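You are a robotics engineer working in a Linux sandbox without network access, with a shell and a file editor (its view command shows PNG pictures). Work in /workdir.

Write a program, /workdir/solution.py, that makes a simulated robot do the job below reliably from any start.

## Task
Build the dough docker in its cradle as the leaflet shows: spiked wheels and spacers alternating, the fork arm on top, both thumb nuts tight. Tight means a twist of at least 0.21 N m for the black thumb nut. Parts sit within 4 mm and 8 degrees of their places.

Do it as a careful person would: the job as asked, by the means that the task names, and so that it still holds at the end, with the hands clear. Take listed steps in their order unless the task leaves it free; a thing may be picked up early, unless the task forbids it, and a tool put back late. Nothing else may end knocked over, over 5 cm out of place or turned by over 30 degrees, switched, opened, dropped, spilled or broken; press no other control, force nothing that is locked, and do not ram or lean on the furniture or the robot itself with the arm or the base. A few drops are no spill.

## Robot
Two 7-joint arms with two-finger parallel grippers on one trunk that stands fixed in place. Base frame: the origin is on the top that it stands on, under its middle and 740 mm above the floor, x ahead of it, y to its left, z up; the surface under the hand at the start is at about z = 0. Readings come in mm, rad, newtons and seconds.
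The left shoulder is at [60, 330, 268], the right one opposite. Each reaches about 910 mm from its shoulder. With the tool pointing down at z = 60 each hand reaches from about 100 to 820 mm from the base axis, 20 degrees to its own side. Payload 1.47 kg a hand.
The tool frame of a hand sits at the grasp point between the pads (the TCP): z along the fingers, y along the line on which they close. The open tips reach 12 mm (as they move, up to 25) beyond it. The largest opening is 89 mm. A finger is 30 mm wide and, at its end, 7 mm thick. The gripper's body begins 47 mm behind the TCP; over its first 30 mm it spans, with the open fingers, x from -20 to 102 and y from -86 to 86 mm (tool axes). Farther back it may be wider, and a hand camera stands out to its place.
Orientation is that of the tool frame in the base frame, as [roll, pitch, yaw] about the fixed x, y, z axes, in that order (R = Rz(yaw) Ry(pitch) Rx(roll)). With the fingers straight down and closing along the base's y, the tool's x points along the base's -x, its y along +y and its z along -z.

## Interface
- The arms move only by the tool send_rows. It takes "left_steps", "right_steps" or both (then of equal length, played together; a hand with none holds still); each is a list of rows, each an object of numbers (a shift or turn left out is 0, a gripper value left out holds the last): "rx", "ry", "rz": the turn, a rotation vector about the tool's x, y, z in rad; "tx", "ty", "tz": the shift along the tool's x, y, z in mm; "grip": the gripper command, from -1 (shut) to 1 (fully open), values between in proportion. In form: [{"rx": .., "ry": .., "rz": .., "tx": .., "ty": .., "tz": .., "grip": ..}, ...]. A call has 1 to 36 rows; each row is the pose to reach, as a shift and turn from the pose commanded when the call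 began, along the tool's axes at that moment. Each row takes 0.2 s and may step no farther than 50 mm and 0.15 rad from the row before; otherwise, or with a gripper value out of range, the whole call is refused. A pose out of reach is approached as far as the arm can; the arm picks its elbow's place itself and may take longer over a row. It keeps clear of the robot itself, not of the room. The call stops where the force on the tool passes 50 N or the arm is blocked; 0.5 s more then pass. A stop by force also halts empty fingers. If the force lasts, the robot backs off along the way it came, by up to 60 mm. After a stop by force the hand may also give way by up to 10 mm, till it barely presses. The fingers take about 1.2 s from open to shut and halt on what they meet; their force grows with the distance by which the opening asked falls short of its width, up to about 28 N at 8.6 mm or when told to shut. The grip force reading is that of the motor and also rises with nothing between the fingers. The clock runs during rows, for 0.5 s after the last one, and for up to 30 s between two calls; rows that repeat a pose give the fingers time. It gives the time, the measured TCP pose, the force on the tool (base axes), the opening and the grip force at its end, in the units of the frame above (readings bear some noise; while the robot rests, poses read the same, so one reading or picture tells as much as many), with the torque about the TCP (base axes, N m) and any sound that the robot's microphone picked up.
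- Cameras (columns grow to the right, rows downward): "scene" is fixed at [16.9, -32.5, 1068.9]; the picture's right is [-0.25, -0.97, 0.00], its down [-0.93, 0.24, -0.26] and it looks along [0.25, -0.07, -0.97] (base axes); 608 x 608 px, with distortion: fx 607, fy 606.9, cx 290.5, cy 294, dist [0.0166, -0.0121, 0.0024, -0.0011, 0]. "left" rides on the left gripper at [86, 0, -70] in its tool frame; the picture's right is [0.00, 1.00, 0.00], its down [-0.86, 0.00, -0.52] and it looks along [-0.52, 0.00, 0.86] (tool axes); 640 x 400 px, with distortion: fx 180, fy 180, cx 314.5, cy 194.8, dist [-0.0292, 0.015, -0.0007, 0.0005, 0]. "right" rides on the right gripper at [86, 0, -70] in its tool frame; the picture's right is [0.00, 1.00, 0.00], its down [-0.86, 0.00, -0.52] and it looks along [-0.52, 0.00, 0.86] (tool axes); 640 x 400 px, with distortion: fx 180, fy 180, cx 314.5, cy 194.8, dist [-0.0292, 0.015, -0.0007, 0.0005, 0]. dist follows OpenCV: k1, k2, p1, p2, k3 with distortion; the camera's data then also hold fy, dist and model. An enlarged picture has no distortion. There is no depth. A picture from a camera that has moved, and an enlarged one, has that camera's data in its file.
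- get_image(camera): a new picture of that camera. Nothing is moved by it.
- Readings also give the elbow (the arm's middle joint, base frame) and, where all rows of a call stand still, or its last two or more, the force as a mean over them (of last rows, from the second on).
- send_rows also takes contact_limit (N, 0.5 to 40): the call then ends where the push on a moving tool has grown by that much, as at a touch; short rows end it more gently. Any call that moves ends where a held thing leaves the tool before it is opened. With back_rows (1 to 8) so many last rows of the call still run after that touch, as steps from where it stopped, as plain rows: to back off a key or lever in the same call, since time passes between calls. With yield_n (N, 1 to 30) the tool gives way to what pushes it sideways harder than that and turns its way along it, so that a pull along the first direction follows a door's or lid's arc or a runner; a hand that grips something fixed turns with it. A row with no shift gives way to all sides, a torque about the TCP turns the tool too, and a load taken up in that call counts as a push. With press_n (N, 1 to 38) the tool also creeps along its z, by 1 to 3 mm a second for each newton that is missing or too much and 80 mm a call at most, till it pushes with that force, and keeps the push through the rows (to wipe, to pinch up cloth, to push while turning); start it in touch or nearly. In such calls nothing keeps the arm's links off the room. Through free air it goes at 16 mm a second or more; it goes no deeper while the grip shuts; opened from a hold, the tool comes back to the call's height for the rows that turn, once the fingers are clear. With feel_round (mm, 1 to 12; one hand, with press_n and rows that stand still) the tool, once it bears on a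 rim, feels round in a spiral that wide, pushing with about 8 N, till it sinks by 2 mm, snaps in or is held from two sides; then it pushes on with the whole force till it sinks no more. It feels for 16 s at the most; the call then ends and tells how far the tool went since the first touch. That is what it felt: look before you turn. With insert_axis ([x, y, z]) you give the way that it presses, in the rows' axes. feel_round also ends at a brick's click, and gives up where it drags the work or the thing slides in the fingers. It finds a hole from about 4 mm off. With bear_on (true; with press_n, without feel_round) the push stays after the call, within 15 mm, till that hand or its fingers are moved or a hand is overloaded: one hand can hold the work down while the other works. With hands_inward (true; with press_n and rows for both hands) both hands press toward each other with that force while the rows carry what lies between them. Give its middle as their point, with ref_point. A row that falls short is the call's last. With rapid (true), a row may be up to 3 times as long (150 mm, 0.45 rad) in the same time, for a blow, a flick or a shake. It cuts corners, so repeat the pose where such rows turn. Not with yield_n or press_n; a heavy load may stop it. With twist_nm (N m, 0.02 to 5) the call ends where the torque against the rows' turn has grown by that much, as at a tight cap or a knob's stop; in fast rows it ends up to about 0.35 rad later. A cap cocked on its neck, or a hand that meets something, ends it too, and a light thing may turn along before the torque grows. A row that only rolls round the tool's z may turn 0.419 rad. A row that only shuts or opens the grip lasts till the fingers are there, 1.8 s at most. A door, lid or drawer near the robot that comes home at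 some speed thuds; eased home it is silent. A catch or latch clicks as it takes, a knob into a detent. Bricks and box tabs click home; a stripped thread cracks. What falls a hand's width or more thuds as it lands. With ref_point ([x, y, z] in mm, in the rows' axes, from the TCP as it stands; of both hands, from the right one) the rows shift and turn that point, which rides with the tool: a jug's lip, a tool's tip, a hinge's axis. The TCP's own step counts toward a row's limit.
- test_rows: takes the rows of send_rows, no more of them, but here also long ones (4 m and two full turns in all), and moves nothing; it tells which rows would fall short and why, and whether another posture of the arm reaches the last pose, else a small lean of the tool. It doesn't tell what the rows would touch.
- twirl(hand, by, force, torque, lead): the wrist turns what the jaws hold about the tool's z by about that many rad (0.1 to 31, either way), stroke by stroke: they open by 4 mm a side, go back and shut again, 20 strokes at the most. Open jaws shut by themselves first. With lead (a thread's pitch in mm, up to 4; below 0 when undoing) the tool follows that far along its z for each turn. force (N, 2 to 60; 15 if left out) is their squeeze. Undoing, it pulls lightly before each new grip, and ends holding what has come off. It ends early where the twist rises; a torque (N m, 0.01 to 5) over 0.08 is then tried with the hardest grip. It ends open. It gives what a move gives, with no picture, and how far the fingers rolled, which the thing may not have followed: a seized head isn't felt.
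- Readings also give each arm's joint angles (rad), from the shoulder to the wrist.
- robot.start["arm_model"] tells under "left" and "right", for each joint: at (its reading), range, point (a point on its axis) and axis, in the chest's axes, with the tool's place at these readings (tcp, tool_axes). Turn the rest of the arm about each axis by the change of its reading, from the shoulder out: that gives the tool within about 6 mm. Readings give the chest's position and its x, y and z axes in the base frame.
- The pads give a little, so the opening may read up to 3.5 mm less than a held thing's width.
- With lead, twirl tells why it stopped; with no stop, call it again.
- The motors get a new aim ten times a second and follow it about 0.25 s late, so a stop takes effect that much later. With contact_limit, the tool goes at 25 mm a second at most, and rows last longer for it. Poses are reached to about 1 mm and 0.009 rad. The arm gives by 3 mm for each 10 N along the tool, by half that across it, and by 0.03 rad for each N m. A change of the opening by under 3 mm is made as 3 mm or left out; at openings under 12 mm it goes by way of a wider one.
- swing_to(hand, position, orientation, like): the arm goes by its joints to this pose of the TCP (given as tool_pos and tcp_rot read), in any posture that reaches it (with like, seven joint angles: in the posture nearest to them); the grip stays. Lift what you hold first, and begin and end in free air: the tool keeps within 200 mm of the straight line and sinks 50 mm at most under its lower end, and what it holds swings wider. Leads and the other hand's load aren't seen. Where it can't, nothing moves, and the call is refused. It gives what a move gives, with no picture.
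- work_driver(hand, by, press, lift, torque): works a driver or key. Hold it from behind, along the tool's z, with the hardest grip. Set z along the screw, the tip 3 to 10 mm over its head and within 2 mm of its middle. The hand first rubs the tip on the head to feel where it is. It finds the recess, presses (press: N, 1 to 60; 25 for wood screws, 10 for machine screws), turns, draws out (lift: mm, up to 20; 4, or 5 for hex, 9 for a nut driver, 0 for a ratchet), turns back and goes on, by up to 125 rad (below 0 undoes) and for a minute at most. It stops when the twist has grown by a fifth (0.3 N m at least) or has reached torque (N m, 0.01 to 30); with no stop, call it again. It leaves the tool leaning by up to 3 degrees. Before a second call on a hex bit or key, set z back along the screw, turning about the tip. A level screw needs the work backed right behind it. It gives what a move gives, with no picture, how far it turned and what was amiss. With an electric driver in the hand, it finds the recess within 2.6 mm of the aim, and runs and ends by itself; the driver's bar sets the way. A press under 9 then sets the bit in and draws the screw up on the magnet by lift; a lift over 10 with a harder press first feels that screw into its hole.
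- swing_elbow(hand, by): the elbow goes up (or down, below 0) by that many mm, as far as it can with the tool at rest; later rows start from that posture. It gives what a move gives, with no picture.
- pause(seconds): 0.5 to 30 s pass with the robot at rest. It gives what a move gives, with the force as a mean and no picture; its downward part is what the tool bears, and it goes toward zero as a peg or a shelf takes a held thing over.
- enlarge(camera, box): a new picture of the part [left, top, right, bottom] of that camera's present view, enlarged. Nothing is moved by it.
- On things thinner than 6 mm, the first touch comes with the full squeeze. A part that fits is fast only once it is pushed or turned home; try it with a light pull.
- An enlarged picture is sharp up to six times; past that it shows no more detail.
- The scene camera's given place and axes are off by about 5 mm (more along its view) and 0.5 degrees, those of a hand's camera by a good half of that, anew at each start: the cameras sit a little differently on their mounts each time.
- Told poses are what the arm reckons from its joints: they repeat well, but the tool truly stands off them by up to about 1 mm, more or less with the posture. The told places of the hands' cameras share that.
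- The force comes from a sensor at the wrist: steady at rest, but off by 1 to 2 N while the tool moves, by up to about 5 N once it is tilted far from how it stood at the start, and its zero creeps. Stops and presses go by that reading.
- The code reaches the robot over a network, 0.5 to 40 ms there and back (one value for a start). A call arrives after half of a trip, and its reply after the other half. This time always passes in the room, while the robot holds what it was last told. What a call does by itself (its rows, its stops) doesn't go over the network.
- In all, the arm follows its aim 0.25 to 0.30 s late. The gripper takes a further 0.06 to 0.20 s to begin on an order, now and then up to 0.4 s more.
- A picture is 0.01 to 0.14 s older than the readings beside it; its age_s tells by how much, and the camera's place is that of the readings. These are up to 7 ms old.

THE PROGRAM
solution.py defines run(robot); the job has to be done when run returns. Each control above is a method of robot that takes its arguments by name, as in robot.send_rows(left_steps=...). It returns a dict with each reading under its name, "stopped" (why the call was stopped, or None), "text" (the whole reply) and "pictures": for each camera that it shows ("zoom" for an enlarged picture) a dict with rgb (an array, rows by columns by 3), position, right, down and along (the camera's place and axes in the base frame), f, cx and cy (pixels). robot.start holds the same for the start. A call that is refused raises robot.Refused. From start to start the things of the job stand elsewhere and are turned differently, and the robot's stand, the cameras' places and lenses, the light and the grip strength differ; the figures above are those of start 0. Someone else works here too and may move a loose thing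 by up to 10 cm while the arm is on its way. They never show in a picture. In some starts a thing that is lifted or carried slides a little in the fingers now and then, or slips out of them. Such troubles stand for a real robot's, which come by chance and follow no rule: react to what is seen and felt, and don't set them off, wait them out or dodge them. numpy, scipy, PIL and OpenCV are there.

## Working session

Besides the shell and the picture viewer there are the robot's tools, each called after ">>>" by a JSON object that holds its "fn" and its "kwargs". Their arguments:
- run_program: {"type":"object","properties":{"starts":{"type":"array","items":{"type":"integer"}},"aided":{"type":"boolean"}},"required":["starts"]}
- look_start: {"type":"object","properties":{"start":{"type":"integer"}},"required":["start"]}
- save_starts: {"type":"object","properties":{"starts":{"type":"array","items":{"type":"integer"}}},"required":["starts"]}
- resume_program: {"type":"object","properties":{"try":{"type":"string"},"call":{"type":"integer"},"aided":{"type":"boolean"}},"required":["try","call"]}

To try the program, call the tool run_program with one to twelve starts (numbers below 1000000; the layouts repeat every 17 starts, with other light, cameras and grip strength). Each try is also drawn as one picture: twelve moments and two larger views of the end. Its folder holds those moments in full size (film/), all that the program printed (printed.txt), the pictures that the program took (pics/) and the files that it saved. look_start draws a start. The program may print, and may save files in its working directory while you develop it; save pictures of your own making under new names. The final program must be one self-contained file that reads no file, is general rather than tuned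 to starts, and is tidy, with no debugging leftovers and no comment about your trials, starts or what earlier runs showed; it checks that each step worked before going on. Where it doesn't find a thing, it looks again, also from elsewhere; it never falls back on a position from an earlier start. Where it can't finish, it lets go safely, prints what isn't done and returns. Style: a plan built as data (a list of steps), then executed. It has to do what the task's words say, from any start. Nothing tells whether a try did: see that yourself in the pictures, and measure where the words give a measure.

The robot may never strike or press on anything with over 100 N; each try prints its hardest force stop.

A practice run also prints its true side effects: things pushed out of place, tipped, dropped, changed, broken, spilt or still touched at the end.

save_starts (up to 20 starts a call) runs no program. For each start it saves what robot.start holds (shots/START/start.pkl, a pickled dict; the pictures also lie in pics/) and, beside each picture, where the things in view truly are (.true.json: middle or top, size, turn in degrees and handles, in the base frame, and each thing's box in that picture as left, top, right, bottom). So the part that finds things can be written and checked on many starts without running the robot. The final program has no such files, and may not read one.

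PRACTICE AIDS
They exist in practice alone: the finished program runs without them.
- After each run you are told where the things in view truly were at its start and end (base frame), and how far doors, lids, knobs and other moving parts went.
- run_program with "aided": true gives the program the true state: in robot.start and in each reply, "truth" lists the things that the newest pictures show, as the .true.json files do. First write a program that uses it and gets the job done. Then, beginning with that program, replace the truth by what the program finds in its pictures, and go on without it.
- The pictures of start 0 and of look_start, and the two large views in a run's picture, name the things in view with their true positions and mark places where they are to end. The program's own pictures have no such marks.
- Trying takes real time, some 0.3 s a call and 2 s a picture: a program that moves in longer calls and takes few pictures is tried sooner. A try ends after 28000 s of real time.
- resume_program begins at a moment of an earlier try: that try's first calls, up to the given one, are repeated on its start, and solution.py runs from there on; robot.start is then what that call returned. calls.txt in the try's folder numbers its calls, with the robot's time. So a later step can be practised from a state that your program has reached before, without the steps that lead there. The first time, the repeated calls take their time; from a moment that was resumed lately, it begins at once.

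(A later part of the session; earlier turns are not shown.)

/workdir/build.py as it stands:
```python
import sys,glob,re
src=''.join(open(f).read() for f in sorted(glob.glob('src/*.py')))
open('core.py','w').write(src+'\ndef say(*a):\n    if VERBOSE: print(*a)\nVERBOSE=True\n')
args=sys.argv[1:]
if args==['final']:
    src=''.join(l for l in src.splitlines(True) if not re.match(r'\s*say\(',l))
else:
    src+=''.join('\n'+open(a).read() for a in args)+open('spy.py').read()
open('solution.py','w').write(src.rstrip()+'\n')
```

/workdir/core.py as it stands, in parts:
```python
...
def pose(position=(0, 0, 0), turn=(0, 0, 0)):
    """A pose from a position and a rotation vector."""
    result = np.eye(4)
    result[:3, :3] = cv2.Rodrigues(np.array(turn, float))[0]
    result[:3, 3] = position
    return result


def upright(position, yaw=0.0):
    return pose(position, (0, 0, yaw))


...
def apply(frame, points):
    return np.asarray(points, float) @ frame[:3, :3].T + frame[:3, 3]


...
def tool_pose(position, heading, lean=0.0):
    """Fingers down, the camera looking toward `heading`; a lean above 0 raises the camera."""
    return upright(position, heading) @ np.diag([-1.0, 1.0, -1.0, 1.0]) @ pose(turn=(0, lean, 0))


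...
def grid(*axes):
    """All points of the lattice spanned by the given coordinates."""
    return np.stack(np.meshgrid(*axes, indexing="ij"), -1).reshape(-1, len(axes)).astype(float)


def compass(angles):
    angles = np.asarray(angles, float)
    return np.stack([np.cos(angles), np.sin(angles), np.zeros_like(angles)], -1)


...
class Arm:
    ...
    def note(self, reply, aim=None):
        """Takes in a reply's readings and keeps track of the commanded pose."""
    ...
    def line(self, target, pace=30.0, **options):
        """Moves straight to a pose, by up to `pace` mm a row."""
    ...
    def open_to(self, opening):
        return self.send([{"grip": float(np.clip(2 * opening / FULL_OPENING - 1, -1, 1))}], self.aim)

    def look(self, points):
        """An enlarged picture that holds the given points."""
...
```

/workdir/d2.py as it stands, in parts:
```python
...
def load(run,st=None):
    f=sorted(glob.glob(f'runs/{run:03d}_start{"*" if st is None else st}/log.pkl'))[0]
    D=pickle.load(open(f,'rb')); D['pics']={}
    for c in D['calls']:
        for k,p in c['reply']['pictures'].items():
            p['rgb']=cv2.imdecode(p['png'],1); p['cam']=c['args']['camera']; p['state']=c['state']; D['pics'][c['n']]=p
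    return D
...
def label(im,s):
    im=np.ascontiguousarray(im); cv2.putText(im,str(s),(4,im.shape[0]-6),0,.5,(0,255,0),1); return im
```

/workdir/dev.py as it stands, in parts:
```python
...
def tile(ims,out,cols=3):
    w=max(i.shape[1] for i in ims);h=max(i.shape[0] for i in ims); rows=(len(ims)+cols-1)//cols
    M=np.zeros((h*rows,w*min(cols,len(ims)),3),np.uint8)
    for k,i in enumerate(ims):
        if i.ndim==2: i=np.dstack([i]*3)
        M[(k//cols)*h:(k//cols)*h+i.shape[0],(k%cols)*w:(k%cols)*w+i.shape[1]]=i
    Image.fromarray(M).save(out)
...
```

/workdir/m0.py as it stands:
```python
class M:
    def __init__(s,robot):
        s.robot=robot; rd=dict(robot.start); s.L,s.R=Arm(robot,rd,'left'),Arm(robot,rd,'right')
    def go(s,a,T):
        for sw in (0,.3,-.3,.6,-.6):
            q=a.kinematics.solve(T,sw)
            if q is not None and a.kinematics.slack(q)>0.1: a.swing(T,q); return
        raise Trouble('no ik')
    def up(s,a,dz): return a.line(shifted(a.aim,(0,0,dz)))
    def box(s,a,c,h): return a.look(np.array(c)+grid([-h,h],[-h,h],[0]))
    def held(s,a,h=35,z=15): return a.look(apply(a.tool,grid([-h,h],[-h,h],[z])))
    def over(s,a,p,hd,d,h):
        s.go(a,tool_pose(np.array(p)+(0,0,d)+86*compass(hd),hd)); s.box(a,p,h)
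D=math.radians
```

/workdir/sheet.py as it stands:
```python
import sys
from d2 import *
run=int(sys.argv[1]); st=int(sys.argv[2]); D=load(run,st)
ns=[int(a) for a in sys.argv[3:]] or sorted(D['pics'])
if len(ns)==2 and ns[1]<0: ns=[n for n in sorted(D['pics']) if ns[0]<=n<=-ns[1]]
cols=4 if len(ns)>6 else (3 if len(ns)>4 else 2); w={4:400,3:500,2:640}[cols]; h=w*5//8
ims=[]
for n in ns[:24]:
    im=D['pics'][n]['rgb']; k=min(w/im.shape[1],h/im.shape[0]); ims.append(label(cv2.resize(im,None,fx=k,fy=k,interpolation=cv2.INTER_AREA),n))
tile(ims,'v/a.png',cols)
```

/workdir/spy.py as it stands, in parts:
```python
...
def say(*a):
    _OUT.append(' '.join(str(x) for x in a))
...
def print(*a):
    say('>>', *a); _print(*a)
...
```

```bash
cd /workdir && grep -v -e enlarge -e get_image -e swing runs/015_start2/trace.txt | grep -v "send_ .  \[.*[0-9]$" | cut -c1-330
```

```text
#7 54s send_ l {'contact_limit': 4} [363.3, -41.7, 137.0] F [0.1, 0.4, -0.2] M [-0.05, 0.01, 0.0] w 54.7 27.1
[('docker cradle', [338.0, -102.0, 56.0], -113.0, 0, [14.0, 97.0]), ('docker frame', [330.0, -120.0, 100.0], -113.0, 0, [23.0, 178.0]), ('spiked wheel', [363.0, -42.0, 39.0], -117.0, 0, [34.0, 44.0])]
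#20 66s send_ r {'contact_limit': 6} [346.7, -434.0, 40.1] F [0.6, -0.4, -0.2] M [0.07, 0.11, 0.02] w 40.0 0.0
#27 76s send_ r {'contact_limit': 4} [363.2, -42.1, 139.6] F [0.1, -0.4, 0.3] M [0.05, 0.01, 0.01] w 24.8 27.7
[('docker cradle', [338.0, -102.0, 56.0], -113.0, 0, [14.0, 97.0]), ('docker frame', [330.0, -120.0, 100.0], -113.0, 0, [23.0, 178.0]), ('spacer', [363.0, -42.0, 49.0], 156.0, 0, [44.0, 53.0]), ('spiked wheel', [363.0, -42.0, 39.0], -117.0, 0, [34.0, 44.0])]
#38 89s send_ l {'contact_limit': 6} [364.5, 119.5, 49.3] F [-0.2, 0.5, 0.4] M [-0.07, -0.03, 0.0] w 70.8 0.0
#44 100s send_ l {'contact_limit': 4} [363.5, -42.5, 137.0] F [0.1, -0.1, 0.1] M [0.01, 0.01, 0.0] w 54.7 26.6
[('docker cradle', [338.0, -102.0, 56.0], -113.0, 0, [14.0, 97.0]), ('docker frame', [330.0, -120.0, 100.0], -113.0, 0, [23.0, 178.0]), ('spacer', [363.0, -41.0, 49.0], 156.0, 0, [44.0, 53.0]), ('spiked wheel', [364.0, -41.0, 58.0], -109.0, 0, [53.0, 63.0]), ('spiked wheel', [363.0, -42.0, 39.0], -117.0, 0, [34.0, 44.0])]
#57 111s send_ r {'contact_limit': 6} [325.1, -323.1, 40.6] F [0.5, -0.5, 0.4] M [0.07, 0.07, 0.0] w 40.0 0.1
#64 120s send_ r {'contact_limit': 4} [363.5, -42.2, 139.7] F [0.2, -0.5, 0.4] M [0.08, 0.05, 0.0] w 24.8 27.8
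[('docker cradle', [338.0, -102.0, 56.0], -113.0, 0, [14.0, 97.0]), ('docker frame', [330.0, -120.0, 100.0], -113.0, 0, [23.0, 178.0]), ('spacer', [364.0, -42.0, 67.0], -56.0, 0, [63.0, 72.0]), ('spiked wheel', [364.0, -41.0, 58.0], -109.0, 0, [53.0, 63.0]), ('spiked wheel', [363.0, -42.0, 39.0], -117.0, 0, [34.0, 44.0])]
#75 131s send_ l {'contact_limit': 6} [364.2, 208.0, 49.4] F [0.4, 0.5, 0.0] M [-0.08, 0.07, 0.0] w 70.8 0.0
#81 142s send_ l {'contact_limit': 4} [363.6, -41.1, 137.1] F [-0.3, 0.2, 0.1] M [-0.03, -0.03, 0.01] w 54.7 27.2
[('docker cradle', [338.0, -102.0, 56.0], -113.0, 0, [14.0, 97.0]), ('docker frame', [330.0, -120.0, 100.0], -113.0, 0, [23.0, 178.0]), ('spacer', [364.0, -42.0, 67.0], -56.0, 0, [63.0, 72.0]), ('spiked wheel', [364.0, -42.0, 58.0], -109.0, 0, [53.0, 63.0]), ('spiked wheel', [364.0, -42.0, 77.0], -113.0, 0, [72.0, 82.0]), ('spik
#94 154s send_ r {'contact_limit': 6} [223.1, -338.9, 63.8] F [0.0, -0.3, 0.4] M [0.04, 0.02, 0.0] w 40.0 0.1 right hand out of reach, approached as far as the arm can: row 2 (row 2: joint 2, 4 at its end (1 is at the shoulder); short by 23.0 mm and 0.0 rad)
#97 156s send_ r  [222.1, -338.4, 109.9] F [0.1, -0.5, 0.1] M [0.08, 0.03, 0.01] w 0.0 22.6 the right forearm leant on something, up to 51 N stops so far: 1 stopped in row 3 (right hand): the arm was blocked; the commanded pose is now the measured one
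#99 158s send_ r  [220.8, -334.3, 110.0] F [0.2, -0.4, 0.5] M [0.06, 0.03, 0.0] w 0.0 22.3 the right forearm leant on something, up to 42 N hardest press of base, trunk or arm so far: 32 N stops so far: 3 stopped in row 2 (right hand): the arm was blocked (forearm on something outside); the commanded pose is now the measured one
#101 159s send_ r {'contact_limit': 4} [221.2, -332.5, 109.6] F [-0.3, -0.4, 0.4] M [0.06, -0.03, 0.0] w 0.0 22.2 the right forearm leant on something, up to 63 N hardest press of base, trunk or arm so far: 57 N stops so far: 4 stopped in row 1 (right hand): the arm was blocked (forearm on something outside); the commanded pose 
#105 161s send_ r  [219.9, -331.3, 111.1] F [0.0, -0.3, 0.3] M [0.04, -0.01, 0.0] w 36.1 0.0 the right forearm leant on something, up to 24 N hardest press of base, trunk or arm so far: 57 N stops so far: 5 stopped in row 2 (right hand): the arm was blocked; the commanded pose is now the measured one
[('docker cradle', [338.0, -102.0, 56.0], -113.0, 0, [14.0, 97.0]), ('docker frame', [330.0, -120.0, 100.0], -113.0, 0, [23.0, 178.0]), ('spiked wheel', [364.0, -42.0, 58.0], -109.0, 0, [53.0, 63.0]), ('spiked wheel', [364.0, -42.0, 77.0], -113.0, 0, [72.0, 82.0]), ('spiked wheel', [363.0, -42.0, 39.0], -117.0, 0, [34.0, 44.0])]
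#112 168s send_ l {'contact_limit': 6} [364.9, 295.4, 49.0] F [0.2, 0.0, -0.1] M [0.02, 0.02, 0.0] w 70.8 0.0 the right forearm leant on something, up to 18 N hardest press of base, trunk or arm so far: 57 N stops so far: 6
#118 179s send_ l {'contact_limit': 4} [363.3, -42.0, 137.2] F [-0.4, -0.1, -0.2] M [0.03, -0.06, 0.0] w 54.7 27.3 the right forearm leant on something, up to 18 N hardest press of base, trunk or arm so far: 57 N stops so far: 6
[('docker cradle', [338.0, -102.0, 56.0], -113.0, 0, [14.0, 97.0]), ('docker frame', [330.0, -120.0, 100.0], -113.0, 0, [23.0, 178.0]), ('spiked wheel', [364.0, -41.0, 58.0], -109.0, 0, [53.0, 63.0]), ('spiked wheel', [364.0, -42.0, 77.0], -113.0, 0, [72.0, 82.0]), ('spiked wheel', [363.0, -42.0, 87.0], -113.0, 0, [82.0, 92.0]),
#131 190s send_ r {'contact_limit': 6} [246.5, -456.7, 41.5] F [0.0, -0.6, 0.5] M [0.11, 0.01, 0.0] w 40.0 0.1 hardest press of base, trunk or arm so far: 57 N stops so far: 7
#134 193s send_ r  [243.9, -449.1, 115.6] F [-0.1, -0.6, 0.2] M [0.09, -0.02, -0.01] w 23.9 27.8 the right forearm leant on something, up to 141 N hardest press of base, trunk or arm so far: 126 N stops so far: 8 stopped in row 5 (right hand): the arm was blocked (forearm on something outside); the commanded pose is now the meas
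#136 194s send_ r  [243.9, -441.7, 115.7] F [-0.3, -0.5, 0.2] M [0.07, -0.04, 0.0] w 23.9 27.7 the right forearm leant on something, up to 42 N hardest press of base, trunk or arm so far: 126 N stops so far: 10 stopped in row 2 (right hand): the arm was blocked (forearm on something outside); the commanded pose is now the measur
#138 196s send_ r {'contact_limit': 4} [244.3, -436.5, 114.6] F [0.1, -0.5, 0.7] M [0.07, 0.02, 0.01] w 23.9 28.1 the right forearm leant on something, up to 42 N hardest press of base, trunk or arm so far: 126 N stops so far: 11 stopped in row 1 (right hand): the arm was blocked (forearm on something outside); the commanded pos
#142 198s send_ r  [243.5, -433.6, 116.0] F [0.0, -0.5, 0.5] M [0.07, 0.01, -0.01] w 36.3 0.1 the right forearm leant on something, up to 40 N hardest press of base, trunk or arm so far: 126 N stops so far: 12 stopped in row 2 (right hand): the arm was blocked (forearm on something outside); the commanded pose is now the measure
[('docker cradle', [338.0, -102.0, 56.0], -113.0, 0, [14.0, 97.0]), ('docker frame', [330.0, -120.0, 100.0], -113.0, 0, [23.0, 178.0]), ('spiked wheel', [364.0, -41.0, 58.0], -109.0, 0, [53.0, 63.0]), ('spiked wheel', [364.0, -42.0, 77.0], -113.0, 0, [72.0, 82.0]), ('spiked wheel', [363.0, -42.0, 87.0], -113.0, 0, [82.0, 92.0]),
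#149 207s send_ l {'contact_limit': 6} [454.7, 119.7, 49.3] F [0.3, 0.2, -0.3] M [-0.03, 0.04, 0.01] w 70.8 0.0 the right forearm leant on something, up to 13 N hardest press of base, trunk or arm so far: 126 N stops so far: 13
#155 217s send_ l {'contact_limit': 4} [363.4, -42.3, 137.5] F [0.3, -0.1, -0.1] M [0.02, 0.04, 0.0] w 54.7 27.5 the right forearm leant on something, up to 13 N hardest press of base, trunk or arm so far: 126 N stops so far: 13
[('docker cradle', [338.0, -102.0, 56.0], -113.0, 0, [14.0, 97.0]), ('docker frame', [330.0, -120.0, 100.0], -113.0, 0, [23.0, 178.0]), ('spiked wheel', [363.0, -42.0, 97.0], -113.0, 0, [92.0, 102.0]), ('spiked wheel', [364.0, -42.0, 58.0], -109.0, 0, [53.0, 63.0]), ('spiked wheel', [364.0, -42.0, 77.0], -113.0, 0, [72.0, 82.0])
#166 226s send_ r  [240.4, -421.3, 117.4] F [-0.2, -0.3, 0.5] M [0.04, -0.02, 0.0] w 40.5 0.1 the right forearm leant on something, up to 36 N hardest press of base, trunk or arm so far: 126 N stops so far: 15 stopped in row 2 (right hand): the arm was blocked (forearm on something outside); the commanded pose is now the measure
#168 228s send_ r {'contact_limit': 6} [247.4, -392.1, 99.7] F [0.1, -0.5, 0.6] M [0.08, 0.01, 0.01] w 40.5 0.1 the right forearm leant on something, up to 50 N hardest press of base, trunk or arm so far: 126 N stops so far: 16 stopped in row 2 (right hand): the arm was blocked; the commanded pose is now the measured one
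#171 230s send_ r  [246.6, -389.9, 101.9] F [0.1, -0.4, 0.7] M [0.05, 0.01, 0.01] w 0.0 20.2 the right forearm leant on something, up to 35 N hardest press of base, trunk or arm so far: 126 N stops so far: 17 stopped in row 2 (right hand): the arm was blocked (forearm on something outside); the commanded pose is now the measured
#173 232s send_ r  [243.7, -383.3, 100.6] F [0.1, -0.1, 0.8] M [0.02, 0.01, 0.0] w 0.0 20.1 the right forearm leant on something, up to 65 N hardest press of base, trunk or arm so far: 126 N stops so far: 19 stopped in row 2 (right hand): the arm was blocked (forearm on something outside); the commanded pose is now the measured 
#175 233s send_ r {'contact_limit': 4} [243.3, -379.1, 99.9] F [-0.1, -0.4, 0.5] M [0.06, -0.01, 0.0] w 0.0 20.2 the right forearm leant on something, up to 56 N hardest press of base, trunk or arm so far: 126 N stops so far: 20 stopped in row 1 (right hand): the arm was blocked (forearm on something outside); the commanded pose
#179 235s send_ r  [241.8, -376.2, 102.7] F [-0.2, -0.1, 0.8] M [0.02, -0.04, 0.01] w 36.1 0.0 the right forearm leant on something, up to 30 N hardest press of base, trunk or arm so far: 126 N stops so far: 21 stopped in row 2 (right hand): the arm was blocked (forearm on something outside); the commanded pose is now the measur
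[('docker cradle', [338.0, -102.0, 56.0], -113.0, 0, [14.0, 97.0]), ('docker frame', [330.0, -120.0, 100.0], -113.0, 0, [23.0, 178.0]), ('spiked wheel', [363.0, -42.0, 97.0], -113.0, 0, [92.0, 102.0]), ('spiked wheel', [364.0, -42.0, 58.0], -109.0, 0, [53.0, 63.0]), ('spiked wheel', [364.0, -42.0, 77.0], -113.0, 0, [72.0, 82.0])
#186 244s send_ l {'contact_limit': 6} [455.2, 207.5, 48.9] F [-0.2, 0.4, -0.2] M [-0.05, -0.03, 0.0] w 70.8 0.1 hardest press of base, trunk or arm so far: 126 N stops so far: 21
#192 254s send_ l {'contact_limit': 4} [362.8, -42.3, 149.3] F [-0.5, 0.5, -0.4] M [-0.07, -0.06, 0.0] w 54.7 27.5 hardest press of base, trunk or arm so far: 126 N stops so far: 21
[('docker cradle', [338.0, -102.0, 56.0], -113.0, 0, [14.0, 97.0]), ('docker frame', [330.0, -120.0, 100.0], -113.0, 0, [23.0, 178.0]), ('spiked wheel', [363.0, -42.0, 97.0], -113.0, 0, [92.0, 102.0]), ('spiked wheel', [363.0, -41.0, 107.0], -112.0, 0, [102.0, 112.0]), ('spiked wheel', [364.0, -42.0, 58.0], -109.0, 0, [53.0, 63.
#205 267s send_ r {'contact_limit': 6} [487.7, -24.0, 40.4] F [-0.3, -0.1, 1.2] M [0.01, -0.04, 0.01] w 40.0 0.0 hardest press of base, trunk or arm so far: 126 N stops so far: 21
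#212 276s send_ r {'contact_limit': 4} [363.5, -42.2, 163.3] F [-0.2, -0.1, 0.7] M [0.03, -0.02, 0.0] w 24.8 27.6 hardest press of base, trunk or arm so far: 126 N stops so far: 21
[('docker cradle', [338.0, -102.0, 56.0], -113.0, 0, [14.0, 97.0]), ('docker frame', [330.0, -120.0, 100.0], -113.0, 0, [23.0, 178.0]), ('spiked wheel', [363.0, -42.0, 97.0], -113.0, 0, [92.0, 102.0]), ('spacer', [363.0, -42.0, 116.0], 95.0, 0, [112.0, 121.0]), ('spiked wheel', [363.0, -41.0, 107.0], -112.0, 0, [102.0, 112.0]), 
#223 287s send_ l {'contact_limit': 6} [454.8, 296.4, 48.9] F [0.0, 0.4, 0.1] M [-0.06, 0.0, 0.01] w 70.8 0.0 hardest press of base, trunk or arm so far: 126 N stops so far: 21
#229 296s send_ l {'contact_limit': 4} [363.8, -42.1, 168.8] F [-0.3, 0.1, -0.1] M [-0.01, -0.05, 0.01] w 54.7 26.7 hardest press of base, trunk or arm so far: 126 N stops so far: 21
[('docker cradle', [338.0, -102.0, 56.0], -113.0, 0, [14.0, 97.0]), ('docker frame', [330.0, -120.0, 100.0], -113.0, 0, [23.0, 178.0]), ('spiked wheel', [363.0, -42.0, 96.0], -113.0, 0, [91.0, 101.0]), ('spacer', [363.0, -42.0, 116.0], 95.0, 0, [111.0, 120.0]), ('spiked wheel', [363.0, -41.0, 106.0], -112.0, 0, [101.0, 111.0]), 
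```

```bash
cd /workdir
cat > m2.py <<'EOF'
def run(robot):
    m=M(robot); L,R=m.L,m.R
    Fr=upright((338,-102,23),D(-113))@pose((20,0,0)); A=apply(Fr,(-85,0,155)); B=apply(Fr,(-25,0,155))
    def tr():
        r=robot.get_image(camera='scene'); say([(t['name'],t['centre'],t['yaw'],t['tilt'],t['foot_top_z']) for t in r['truth'] if np.hypot(*(np.array(t['centre'])-A)[:2])<100])
    P=np.array([411,-360,29.]); hd=D(-90)
    R.open_to(40); m.go(R,tool_pose(P+(0,0,200),hd)); R.line(tool_pose(P+(0,0,70),hd)); m.box(R,P,55)
    R.line(tool_pose(P+(0,0,22.5),hd),contact_limit=6); R.open_to(0); m.held(R,50,22); m.up(R,200); m.held(R,50,22)
    Q=(A+B)/2; hd=D(-113)
    m.go(R,tool_pose(Q+(0,0,70),hd)); R.line(tool_pose(Q+(0,0,30),hd)); m.held(R,50,22)
    R.line(tool_pose(Q+(0,0,-2),hd),contact_limit=4,pace=3); m.held(R,50,22)
    R.open_to(40); m.up(R,60); R.look(Q+grid([-50,50],[-50,50],[0,-20]))
    m.go(R,tool_pose((300,-420,300),D(-90))); tr()
    N=np.array([225,281,23.]); 
    N=np.array([289,307,23.]); hd=D(-113)
    for h in (-113,-160,-200): m.over(L,N,D(h),60,25)
    L.open_to(44)
    m.go(L,tool_pose(N+(0,0,70),hd)); m.box(L,N,25)
    L.line(tool_pose(N+(0,0,21),hd),contact_limit=6); m.held(L,25,20); L.open_to(0); m.held(L,25,20); m.up(L,200); m.held(L,25,20)
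    m.go(L,tool_pose(A+(0,0,70),hd)); L.line(tool_pose(A+(0,0,36),hd)); m.held(L,30,30)
    L.line(tool_pose(A+(0,0,10),hd),contact_limit=4,pace=3); m.held(L,30,30)
    for k in range(2):
        r=robot.twirl(hand='left',by=12.56,force=15,torque=0.3,lead=1); L.note(r); m.held(L,30,30)
EOF
python3 build.py m0.py m2.py
```

```text
(no output)
```

>>> {"fn": "resume_program", "kwargs": {"try": "013_start2", "call": 26, "aided": true}}

```text
start 2: the program ran to its end; ended at 49 s after 24 calls; force stops 0; side effects: none; picture: runs/016_start2/film.png
truly, at the start (base frame, mm): docker cradle middle [338.0, -102.0, 56.0], turned -113.0 degrees; docker frame middle [470.0, -365.0, 95.0], turned -90.0 degrees; spiked wheel middle [455.0, 120.0, 31.0], turned -90.0 degrees; spacer middle [488.0, -24.0, 19.0], turned 39.0 degrees; spiked wheel middle [455.0, 208.0, 31.0], turned -90.0 degrees; spacer middle [347.0, -434.0, 19.0], turned 180.0 degrees; spiked wheel middle [455.0, 296.0, 31.0], turned -90.0 degrees; spacer middle [325.0, -323.0, 19.0], turned -31.0 degrees; spiked wheel middle [365.0, 120.0, 31.0], turned -90.0 degrees; spacer middle [222.0, -339.0, 19.0], turned 160.0 degrees; spiked wheel middle [365.0, 208.0, 31.0], turned -90.0 degrees; spacer middle [247.0, -456.0, 19.0], turned -166.0 degrees; spiked wheel middle [365.0, 296.0, 31.0], turned -90.0 degrees; spacer middle [276.0, -290.0, 19.0], turned 78.0 degrees; spiked wheel middle [275.0, 120.0, 31.0], turned -90.0 degrees; fork arm middle [411.0, -360.0, 29.0], turned -90.0 degrees
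truly, at the end (base frame, mm): docker cradle middle [338.0, -102.0, 56.0], turned -113.0 degrees; docker frame middle [330.0, -120.0, 100.0], turned -113.0 degrees; spiked wheel middle [455.0, 120.0, 31.0], turned -90.0 degrees; spacer middle [488.0, -24.0, 19.0], turned 39.0 degrees; spiked wheel middle [455.0, 208.0, 31.0], turned -90.0 degrees; spacer middle [347.0, -434.0, 19.0], turned 180.0 degrees; spiked wheel middle [455.0, 296.0, 31.0], turned -90.0 degrees; spacer middle [325.0, -323.0, 19.0], turned -31.0 degrees; spiked wheel middle [365.0, 120.0, 31.0], turned -90.0 degrees; spacer middle [222.0, -339.0, 19.0], turned 160.0 degrees; spiked wheel middle [365.0, 208.0, 31.0], turned -90.0 degrees; spacer middle [247.0, -456.0, 19.0], turned -166.0 degrees; spiked wheel middle [365.0, 296.0, 31.0], turned -90.0 degrees; spacer middle [276.0, -290.0, 19.0], turned 78.0 degrees; spiked wheel middle [275.0, 120.0, 31.0], turned -90.0 degrees; fork arm middle [352.0, -69.0, 164.0], turned -113.0 degrees
Traceback (most recent call last):
  File "solution.py", line 340, in run
    try: _real_run(spy)
         ~~~~~~~~~^^^^^
  File "solution.py", line 294, in run
    for h in (-113,-160,-200): m.over(L,N,D(h),60,25)
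                               ~~~~~~^^^^^^^^^^^^^^^^
  File "solution.py", line 276, in over
    s.go(a,tool_pose(np.array(p)+(0,0,d)+86*compass(hd),hd)); s.box(a,p,h)
    ~~~~^^^^^^^^^^^^^^^^^^^^^^^^^^^^^^^^^^^^^^^^^^^^^^^^^^^^
  File "solution.py", line 271, in go
    raise Trouble('no ik')
<run_path>.Trouble: no ik
```

```bash
cd /workdir && grep -v -e enlarge -e get_image -e swing runs/016_start2/trace.txt | cut -c1-400; python3 sheet.py 16 2
```

```text
#4 28s send_ r  [329.8, -121.6, 224.9] F [0.1, -0.3, 0.2] M [0.05, 0.02, 0.0] w 40.0 0.0
#6 32s send_ r  [410.6, -360.1, 98.6] F [0.4, -0.2, 0.3] M [0.02, 0.07, 0.0] w 40.0 0.0
#8 34s send_ r {'contact_limit': 6} [410.6, -359.9, 51.5] F [0.0, -0.4, 0.2] M [0.05, 0.0, 0.01] w 40.0 0.0
#9 35s send_ r  [410.6, -359.9, 51.5] F [0.0, -0.3, 0.2] M [0.05, -0.01, 0.01] w 26.0 27.6
#11 37s send_ r  [409.9, -360.0, 251.2] F [0.3, -0.6, -0.8] M [0.08, 0.05, -0.01] w 26.0 27.7
#14 40s send_ r  [351.7, -69.3, 208.1] F [0.1, -0.6, -0.6] M [0.09, 0.02, 0.0] w 26.0 27.3
#16 43s send_ r {'contact_limit': 4} [351.9, -69.7, 185.7] F [0.0, -0.6, 0.9] M [0.04, 0.05, 0.0] w 26.0 28.0 stopped in row 10 (right hand): the force on the tool changed by as much as was asked; the commanded pose now lies on the row's line, as far along as the tool got
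#18 44s send_ r  [351.9, -69.7, 185.6] F [0.1, -0.5, 0.3] M [0.07, 0.02, 0.0] w 40.5 0.1
#19 45s send_ r  [351.3, -70.4, 245.8] F [-0.1, -0.5, -0.1] M [0.07, 0.0, 0.0] w 40.5 0.1
[('docker cradle', [338.0, -102.0, 56.0], -113.0, 0, [14.0, 97.0]), ('docker frame', [330.0, -120.0, 100.0], -113.0, 0, [23.0, 178.0]), ('fork arm', [352.0, -69.0, 164.0], -113.0, 0, [161.0, 167.0])]
Traceback (most recent call last):
  File "solution.py", line 340, in run
    try: _real_run(spy)
         ~~~~~~~~~^^^^^
  File "solution.py", line 294, in run
    for h in (-113,-160,-200): m.over(L,N,D(h),60,25)
                               ~~~~~~^^^^^^^^^^^^^^^^
  File "solution.py", line 276, in over
    s.go(a,tool_pose(np.array(p)+(0,0,d)+86*compass(hd),hd)); s.box(a,p,h)
    ~~~~^^^^^^^^^^^^^^^^^^^^^^^^^^^^^^^^^^^^^^^^^^^^^^^^^^^^
  File "solution.py", line 271, in go
    raise Trouble('no ik')
<run_path>.Trouble: no ik
```

View /workdir/v/a.png

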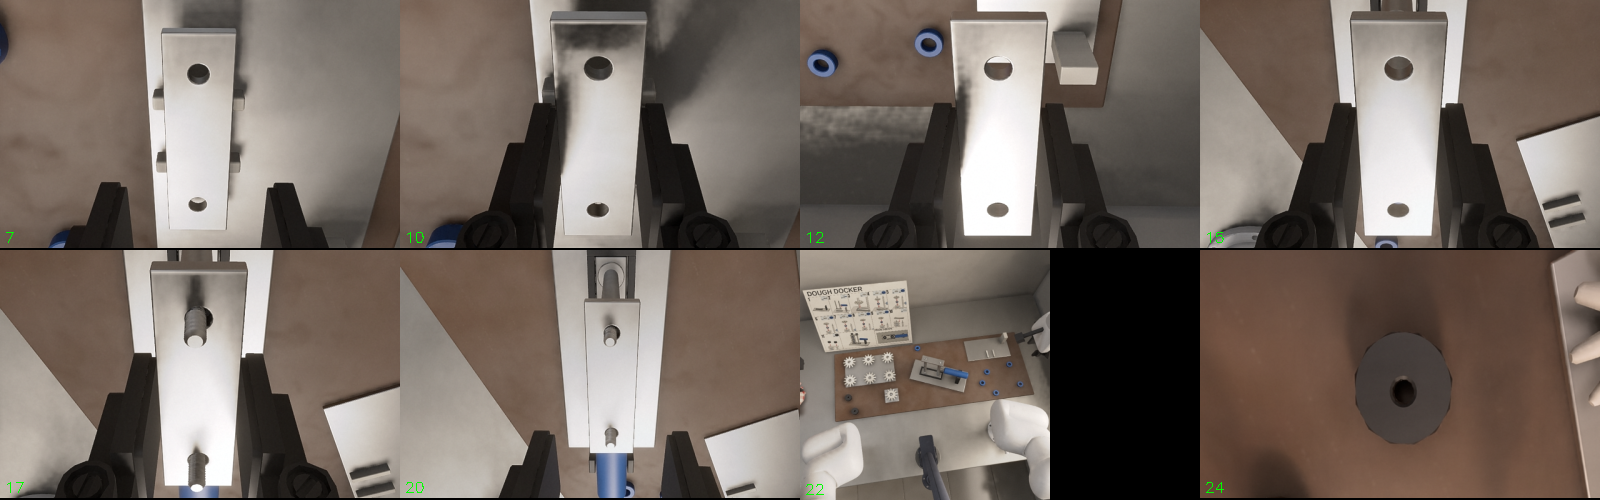

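```bash
cd /workdir && cat > m2.py <<'EOF'
def run(robot):
    m=M(robot); L,R=m.L,m.R
    Fr=upright((338,-102,23),D(-113))@pose((20,0,0)); A=apply(Fr,(-85,0,155)); B=apply(Fr,(-25,0,155))
    def tr():
        r=robot.get_image(camera='scene'); say([(t['name'],t['centre'],t['yaw'],t['tilt'],t['foot_top_z']) for t in r['truth'] if np.hypot(*(np.array(t['centre'])-A)[:2])<100])
    N=np.array([289,307,23.]); hd=D(-113)
    for h in (-113,-60,90): m.over(L,N,D(h),60,25)
    L.open_to(44)
    m.go(L,tool_pose(N+(0,0,70),hd)); m.box(L,N,25)
    L.line(tool_pose(N+(0,0,21),hd),contact_limit=6); m.held(L,25,20); L.open_to(0); m.held(L,25,20); m.up(L,200); m.held(L,25,20)
    m.go(L,tool_pose(A+(0,0,70),hd)); L.line(tool_pose(A+(0,0,36),hd)); m.held(L,30,30)
    L.line(tool_pose(A+(0,0,10),hd),contact_limit=4,pace=3); m.held(L,30,30)
    for k in range(3):
        r=robot.twirl(hand='left',by=25,force=15,torque=0.3,lead=1); L.note(r); m.held(L,30,30); tr()
    m.up(L,50); m.held(L,40,70)
EOF
python3 build.py m0.py m2.py; tail -3 runs/016_start2/calls.txt
```

```text
48 47.6 s get_image
49 49.1 s swing_to
50 49.1 s enlarge
```

>>> {"fn": "resume_program", "kwargs": {"try": "016_start2", "call": 49, "aided": true}}

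```text
start 2: the program ran to its end; ended at 229 s after 34 calls; force stops 0; side effects: none; picture: runs/017_start2/film.png
truly, at the start (base frame, mm): docker cradle middle [338.0, -102.0, 56.0], turned -113.0 degrees; docker frame middle [470.0, -365.0, 95.0], turned -90.0 degrees; spiked wheel middle [455.0, 120.0, 31.0], turned -90.0 degrees; spacer middle [488.0, -24.0, 19.0], turned 39.0 degrees; spiked wheel middle [455.0, 208.0, 31.0], turned -90.0 degrees; spacer middle [347.0, -434.0, 19.0], turned 180.0 degrees; spiked wheel middle [455.0, 296.0, 31.0], turned -90.0 degrees; spacer middle [325.0, -323.0, 19.0], turned -31.0 degrees; spiked wheel middle [365.0, 120.0, 31.0], turned -90.0 degrees; spacer middle [222.0, -339.0, 19.0], turned 160.0 degrees; spiked wheel middle [365.0, 208.0, 31.0], turned -90.0 degrees; spacer middle [247.0, -456.0, 19.0], turned -166.0 degrees; spiked wheel middle [365.0, 296.0, 31.0], turned -90.0 degrees; spacer middle [276.0, -290.0, 19.0], turned 78.0 degrees; spiked wheel middle [275.0, 120.0, 31.0], turned -90.0 degrees; fork arm middle [411.0, -360.0, 29.0], turned -90.0 degrees
truly, at the end (base frame, mm): docker cradle middle [338.0, -102.0, 56.0], turned -113.0 degrees; docker frame middle [330.0, -120.0, 100.0], turned -113.0 degrees; spiked wheel middle [455.0, 120.0, 31.0], turned -90.0 degrees; spacer middle [488.0, -24.0, 19.0], turned 39.0 degrees; spiked wheel middle [455.0, 208.0, 31.0], turned -90.0 degrees; spacer middle [347.0, -434.0, 19.0], turned 180.0 degrees; spiked wheel middle [455.0, 296.0, 31.0], turned -90.0 degrees; spacer middle [325.0, -323.0, 19.0], turned -31.0 degrees; spiked wheel middle [365.0, 120.0, 31.0], turned -90.0 degrees; spacer middle [222.0, -339.0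, 19.0], turned 160.0 degrees; spiked wheel middle [365.0, 208.0, 31.0], turned -90.0 degrees; spacer middle [247.0, -456.0, 19.0], turned -166.0 degrees; spiked wheel middle [365.0, 296.0, 31.0], turned -90.0 degrees; spacer middle [276.0, -290.0, 19.0], turned 78.0 degrees; spiked wheel middle [275.0, 120.0, 31.0], turned -90.0 degrees; fork arm middle [352.0, -69.0, 164.0], turned -113.0 degrees
```

```bash
cd /workdir && grep -v -e enlarge -e get_image -e swing runs/017_start2/trace.txt | cut -c1-600; python3 sheet.py 17 2 4 -99
```

```text
#10 59s send_ l  [288.8, 392.9, 82.8] F [-0.1, 0.1, 0.5] M [-0.02, -0.02, 0.0] w 43.7 0.0
#13 66s send_ l {'contact_limit': 6} [289.4, 306.9, 43.6] F [-0.2, 0.4, -0.1] M [-0.05, -0.03, 0.0] w 43.7 0.2
#15 67s send_ l  [289.3, 307.2, 44.0] F [-0.2, 0.2, 0.2] M [-0.03, -0.05, 0.0] w 29.9 27.8
#17 69s send_ l  [289.0, 306.8, 243.7] F [0.5, 0.6, 0.1] M [-0.09, 0.07, 0.0] w 29.9 27.8
#20 72s send_ l  [362.9, -42.2, 213.9] F [-0.3, 0.3, -0.2] M [-0.02, -0.04, -0.01] w 29.9 27.9
#22 74s send_ l {'contact_limit': 4} [363.4, -41.9, 202.4] F [-0.3, 0.9, 0.7] M [-0.07, -0.05, -0.01] w 29.9 27.6 stopped in row 6 (left hand): the force on the tool changed by as much as was asked; the commanded pose now lies on the row's line, as far along as the tool got
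#24 140s twirl l {'by': 25, 'force': 15, 'torque': 0.3, 'lead': 1} [362.5, -42.2, 197.9] F [0.0, 0.0, -0.1] M [0.0, 0.01, 0.0] w 44.9 0.1 fingers rolled: 20.42 strokes: 7
[('docker cradle', [338.0, -102.0, 56.0], -113.0, 0, [14.0, 97.0]), ('docker frame', [329.0, -120.0, 100.0], -113.0, 0, [23.0, 178.0]), ('fork arm', [352.0, -70.0, 164.0], -114.0, 0, [161.0, 167.0])]
#27 203s twirl l {'by': 25, 'force': 15, 'torque': 0.3, 'lead': 1} [364.0, -42.4, 195.3] F [-0.1, 0.2, 0.0] M [-0.02, -0.01, 0.0] w 44.9 0.1 fingers rolled: 15.708 strokes: 6
[('docker cradle', [338.0, -102.0, 56.0], -113.0, 0, [14.0, 97.0]), ('docker frame', [329.0, -120.0, 100.0], -113.0, 0, [23.0, 178.0]), ('fork arm', [352.0, -70.0, 164.0], -114.0, 0, [161.0, 167.0])]
#30 228s twirl l {'by': 25, 'force': 15, 'torque': 0.3, 'lead': 1} [363.2, -42.3, 194.8] F [0.2, 0.1, -0.2] M [-0.02, 0.03, 0.0] w 45.3 0.1 fingers rolled: 1.92 strokes: 3 stopped: the twist at the wrist rose to the torque asked for
[('docker cradle', [338.0, -102.0, 56.0], -113.0, 0, [14.0, 97.0]), ('docker frame', [330.0, -120.0, 100.0], -113.0, 0, [23.0, 178.0]), ('fork arm', [352.0, -69.0, 164.0], -113.0, 0, [160.0, 167.0])]
#33 229s send_ l  [362.6, -42.0, 244.3] F [-0.5, 0.1, -0.7] M [0.01, -0.06, 0.0] w 45.3 0.1
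```

View /workdir/v/a.png

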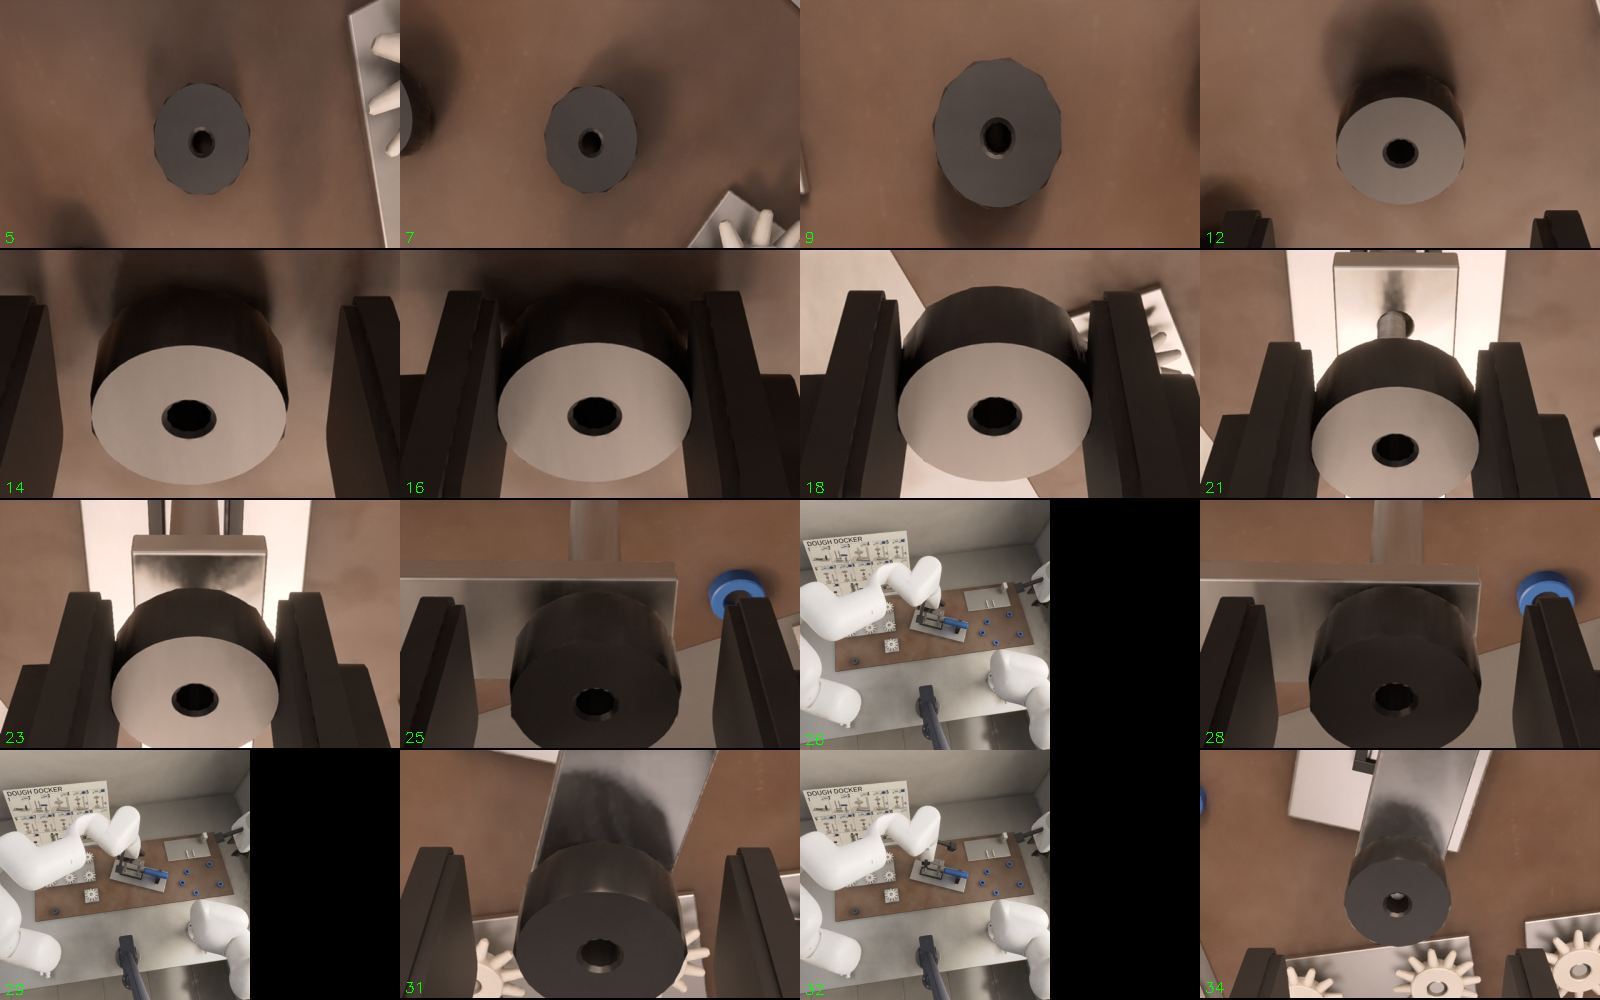

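```bash
cd /workdir
python3 - <<'EOF'
from d2 import *
D=load(17,2)
for c in D['calls']:
    if c['n'] in (22,24,27,30): print(c['n'],np.array(c['state']['left_joint angles']),c['state']['left_elbow'],c['state']['left_tcp_rot'],c['reply']['stopped'],c['state']["left joints allow a turn about the tool's z of"])
print([c for c in D['calls'] if c['n']==30][0]['reply']['text'])
print([k for k in [c for c in D['calls'] if c['n']==30][0]['reply']])
print(np.array(D['start']['arm_model']['right']['range']).T, np.array(D['start']['arm_model']['left']['range']).T)
EOF
cat > m2.py <<'EOF'
def run(robot):
    m=M(robot); L,R=m.L,m.R
    def see(a,p,hd,tcp,lean,pts):
        try: m.go(a,tool_pose(np.array(p)*(1,1,0)+tcp,D(hd),lean))
        except (Trouble,robot.Refused): return
        a.look(pts)
    m.go(L,tool_pose((300,400,300),D(-90)))
    C=upright((338,-102,23),D(-113)); P=apply(C,(-35,0,0)); pts=apply(C,grid([-135,135],[-60,60],[0])); pts=np.r_[pts,apply(C,[(84,0,80)])]
    for hd,f,s,z in ((-113,60,0,200),(-23,0,0,200),(157,60,40,200),(-68,100,-40,260),(112,40,0,260),(-158,0,0,160),(-113,0,0,160)):
        see(R,P,hd,f*compass(D(hd))+s*compass(D(hd+90))+(0,0,z),0,pts)
    Fr=upright((470,-365,18),D(-90)); P=apply(Fr,(-55,0,0))
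    for hd,f,s,z in ((-90,0,0,260),(90,0,0,260),(180,-20,0,260),(-135,0,0,260),(135,0,0,260)):
        see(R,P,hd,f*compass(D(hd))+(0,0,z),0,apply(Fr,grid([-105,105],[-20,20],[0,160])))
        R.look(apply(Fr,grid([-100,-10],[-15,15],[130,160]))); R.look(apply(Fr,grid([-105,-5],[-20,20],[0,15])))
        R.look(np.array([411,-360,30])+grid([-25,25],[-55,55],[0])); R.look(np.array([325,-323,20])+grid([-22,22],[-22,22],[0]))
    P=np.array([325,-323,20.])
    for hd,f,z in ((-90,0,140),(-90,86,140),(150,-20,140)): see(R,P,hd,f*compass(D(hd))+(0,0,z),0,P+grid([-22,22],[-22,22],[0]))
    R.open_to(26); robot.get_image(camera='right'); R.look(apply(R.tool,grid([15],[0,70],[-50,30])))
    R.open_to(56); robot.get_image(camera='right'); R.look(apply(R.tool,grid([15],[0,90],[-50,30])))
    m.go(R,tool_pose((300,-420,300),D(-90)))
    P=np.array([365,120,31.])
    for hd,f,s,z in ((-90,86,0,120),(-90,0,0,120),(180,60,40,120),(90,100,-40,200),(135,0,0,200),(-135,0,60,160),(90,0,0,100)):
        see(L,P,hd,f*compass(D(hd))+s*compass(D(hd+90))+(0,0,z),0,P+grid([-40,40],[-40,40],[0]))
    P=np.array([289,307,23.])
    for hd,f,z,lean in ((-90,86,110,0),(-90,0,110,0),(90,0,110,0),(180,-40,110,0),(180,-90,110,-.4)): see(L,P,hd,f*compass(D(hd))+(0,0,z),lean,P+grid([-25,25],[-25,25],[0]))
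    m.go(L,tool_pose((330,100,200),D(-90))); m.go(R,tool_pose((330,-200,200),D(90),-.9))
    R.look(apply(L.tool,grid([-60,120],[-100,100],[-260,30])))
    m.go(L,tool_pose((330,100,200),D(180))); R.look(apply(L.tool,grid([-60,120],[-100,100],[-260,30])))
EOF
python3 build.py m0.py m2.py
```

```text
22 [ 0.78  0.06  0.11  2.05 -0.01  1.03  2.06] [104.9, 276.9, 556.9] [3.138, 0.0, 1.171] stopped in row 6 (left hand): the force on the tool changed by as much as was asked; the commanded pose now lies on the row's line, as far along as the tool got [5.061, -0.873]
24 [ 0.42  0.07  0.49  2.06 -0.06  1.02 -2.61] [111.1, 280.2, 557.0] [3.129, 0.007, 2.74] None [5.061, -0.873]
27 [ 0.38  0.07  0.52  2.07 -0.04  1.   -2.63] [112.0, 280.8, 556.9] [-3.136, 0.009, 2.735] None [5.061, -0.873]
30 [ 0.44  0.07  0.46  2.06 -0.04  1.01 -0.82] [112.1, 280.0, 557.0] [-3.14, -0.002, -1.735] the twist at the wrist rose to the torque asked for [5.061, -0.873]
t: 227.9
left_tool_pos: [363.2, -42.3, 194.8]
left_tcp_rot: [-3.14, -0.002, -1.735]
left_wrist_force: [0.2, 0.1, -0.2]
left_mean force: [-0.19, 0.16, -0.23]
left_moment: [-0.02, 0.03, 0.0]
left_grip_width: 45.3
left_grasp_force: 0.1
left_joint angles: [0.44, 0.075, 0.457, 2.061, -0.038, 1.011, -0.819]
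left_elbow: [112.1, 280.0, 557.0]
right_tool_pos: [299.8, -420.4, 300.1]
right_tcp_rot: [3.138, 0.002, 1.571]
right_wrist_force: [0.2, -0.4, 0.5]
right_mean force: [0.24, -0.42, 0.58]
right_moment: [0.08, 0.04, 0.01]
right_grip_width: 40.5
right_grasp_force: 0.1
right_joint angles: [-0.363, -0.785, 0.003, 2.48, 0.002, 1.443, -1.932]
right_elbow: [-98.8, -268.9, 511.9]
chest position: [-0.2, 0.1, 268.1]
chest axes: [[1.0, 0.0, 0.0], [0.0, 1.0, 0.0], [0.0, 0.0, 1.0]]
fingers rolled: 1.92
strokes: 3
stopped: the twist at the wrist rose to the torque asked for
['stopped', 'text', 't', 'left_tool_pos', 'left_tcp_rot', 'left_wrist_force', 'left_mean force', 'left_moment', 'left_grip_width', 'left_grasp_force', 'left_joint angles', 'left_elbow', 'right_tool_pos', 'right_tcp_rot', 'right_wrist_force', 'right_mean force', 'right_moment', 'right_grip_width', 'right_grasp_force', 'right_joint angles', 'right_elbow', 'chest position', 'chest axes', 'fingers rolled', 'strokes', 'truth', 'pictures']
[[-3.05 -2.02 -3.05 -0.05 -3.05 -1.66 -3.05]
 [ 3.05  2.06  3.05  3.16  3.05  3.11  3.05]] [[-3.05 -2.02 -3.05 -0.05 -3.05 -1.66 -3.05]
 [ 3.05  2.06  3.05  3.16  3.05  3.11  3.05]]
```

>>> {"fn": "run_program", "kwargs": {"starts": [2]}}

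```text
start 2: the program ran to its end; ended at 93 s after 87 calls; force stops 0; side effects: none; picture: runs/018_start2/film.png
truly, at the start (base frame, mm): docker cradle middle [338.0, -102.0, 56.0], turned -113.0 degrees; docker frame middle [470.0, -365.0, 95.0], turned -90.0 degrees; spiked wheel middle [455.0, 120.0, 31.0], turned -90.0 degrees; spacer middle [488.0, -24.0, 19.0], turned 39.0 degrees; spiked wheel middle [455.0, 208.0, 31.0], turned -90.0 degrees; spacer middle [347.0, -434.0, 19.0], turned 180.0 degrees; spiked wheel middle [455.0, 296.0, 31.0], turned -90.0 degrees; spacer middle [325.0, -323.0, 19.0], turned -31.0 degrees; spiked wheel middle [365.0, 120.0, 31.0], turned -90.0 degrees; spacer middle [222.0, -339.0, 19.0], turned 160.0 degrees; spiked wheel middle [365.0, 208.0, 31.0], turned -90.0 degrees; spacer middle [247.0, -456.0, 19.0], turned -166.0 degrees; spiked wheel middle [365.0, 296.0, 31.0], turned -90.0 degrees; spacer middle [276.0, -290.0, 19.0], turned 78.0 degrees; spiked wheel middle [275.0, 120.0, 31.0], turned -90.0 degrees; fork arm middle [411.0, -360.0, 29.0], turned -90.0 degrees
truly, at the end (base frame, mm): docker cradle middle [338.0, -102.0, 56.0], turned -113.0 degrees; docker frame middle [470.0, -365.0, 95.0], turned -90.0 degrees; spiked wheel middle [455.0, 120.0, 31.0], turned -90.0 degrees; spacer middle [488.0, -24.0, 19.0], turned 39.0 degrees; spiked wheel middle [455.0, 208.0, 31.0], turned -90.0 degrees; spacer middle [347.0, -434.0, 19.0], turned 180.0 degrees; spiked wheel middle [455.0, 296.0, 31.0], turned -90.0 degrees; spacer middle [325.0, -323.0, 19.0], turned -31.0 degrees; spiked wheel middle [365.0, 120.0, 31.0], turned -90.0 degrees; spacer middle [222.0, -339.0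, 19.0], turned 160.0 degrees; spiked wheel middle [365.0, 208.0, 31.0], turned -90.0 degrees; spacer middle [247.0, -456.0, 19.0], turned -166.0 degrees; spiked wheel middle [365.0, 296.0, 31.0], turned -90.0 degrees; spacer middle [276.0, -290.0, 19.0], turned 78.0 degrees; spiked wheel middle [275.0, 120.0, 31.0], turned -90.0 degrees; black thumb nut middle [225.0, 281.0, 23.0], turned -166.0 degrees
```

```bash
cd /workdir && grep -v "^#[0-9]* enl" runs/018_start2/trace.txt | grep -v "[0-9]$" | cut -c1-300; python3 -c "
from d2 import *
D=load(18,2); ns=sorted(D['pics']); print(ns)
tile([label(cv2.resize(D['pics'][n]['rgb'],(228,142),interpolation=cv2.INTER_AREA),n) for n in ns],'v/a.png',7)"
```

```text
#53 get_image right 
#56 get_image right 
[3, 5, 7, 9, 11, 13, 15, 17, 18, 19, 20, 21, 23, 24, 25, 26, 27, 29, 30, 31, 32, 33, 35, 36, 37, 38, 39, 41, 42, 43, 44, 45, 47, 49, 51, 53, 54, 56, 57, 60, 62, 64, 66, 68, 70, 72, 74, 76, 78, 80, 82, 85, 87]
```

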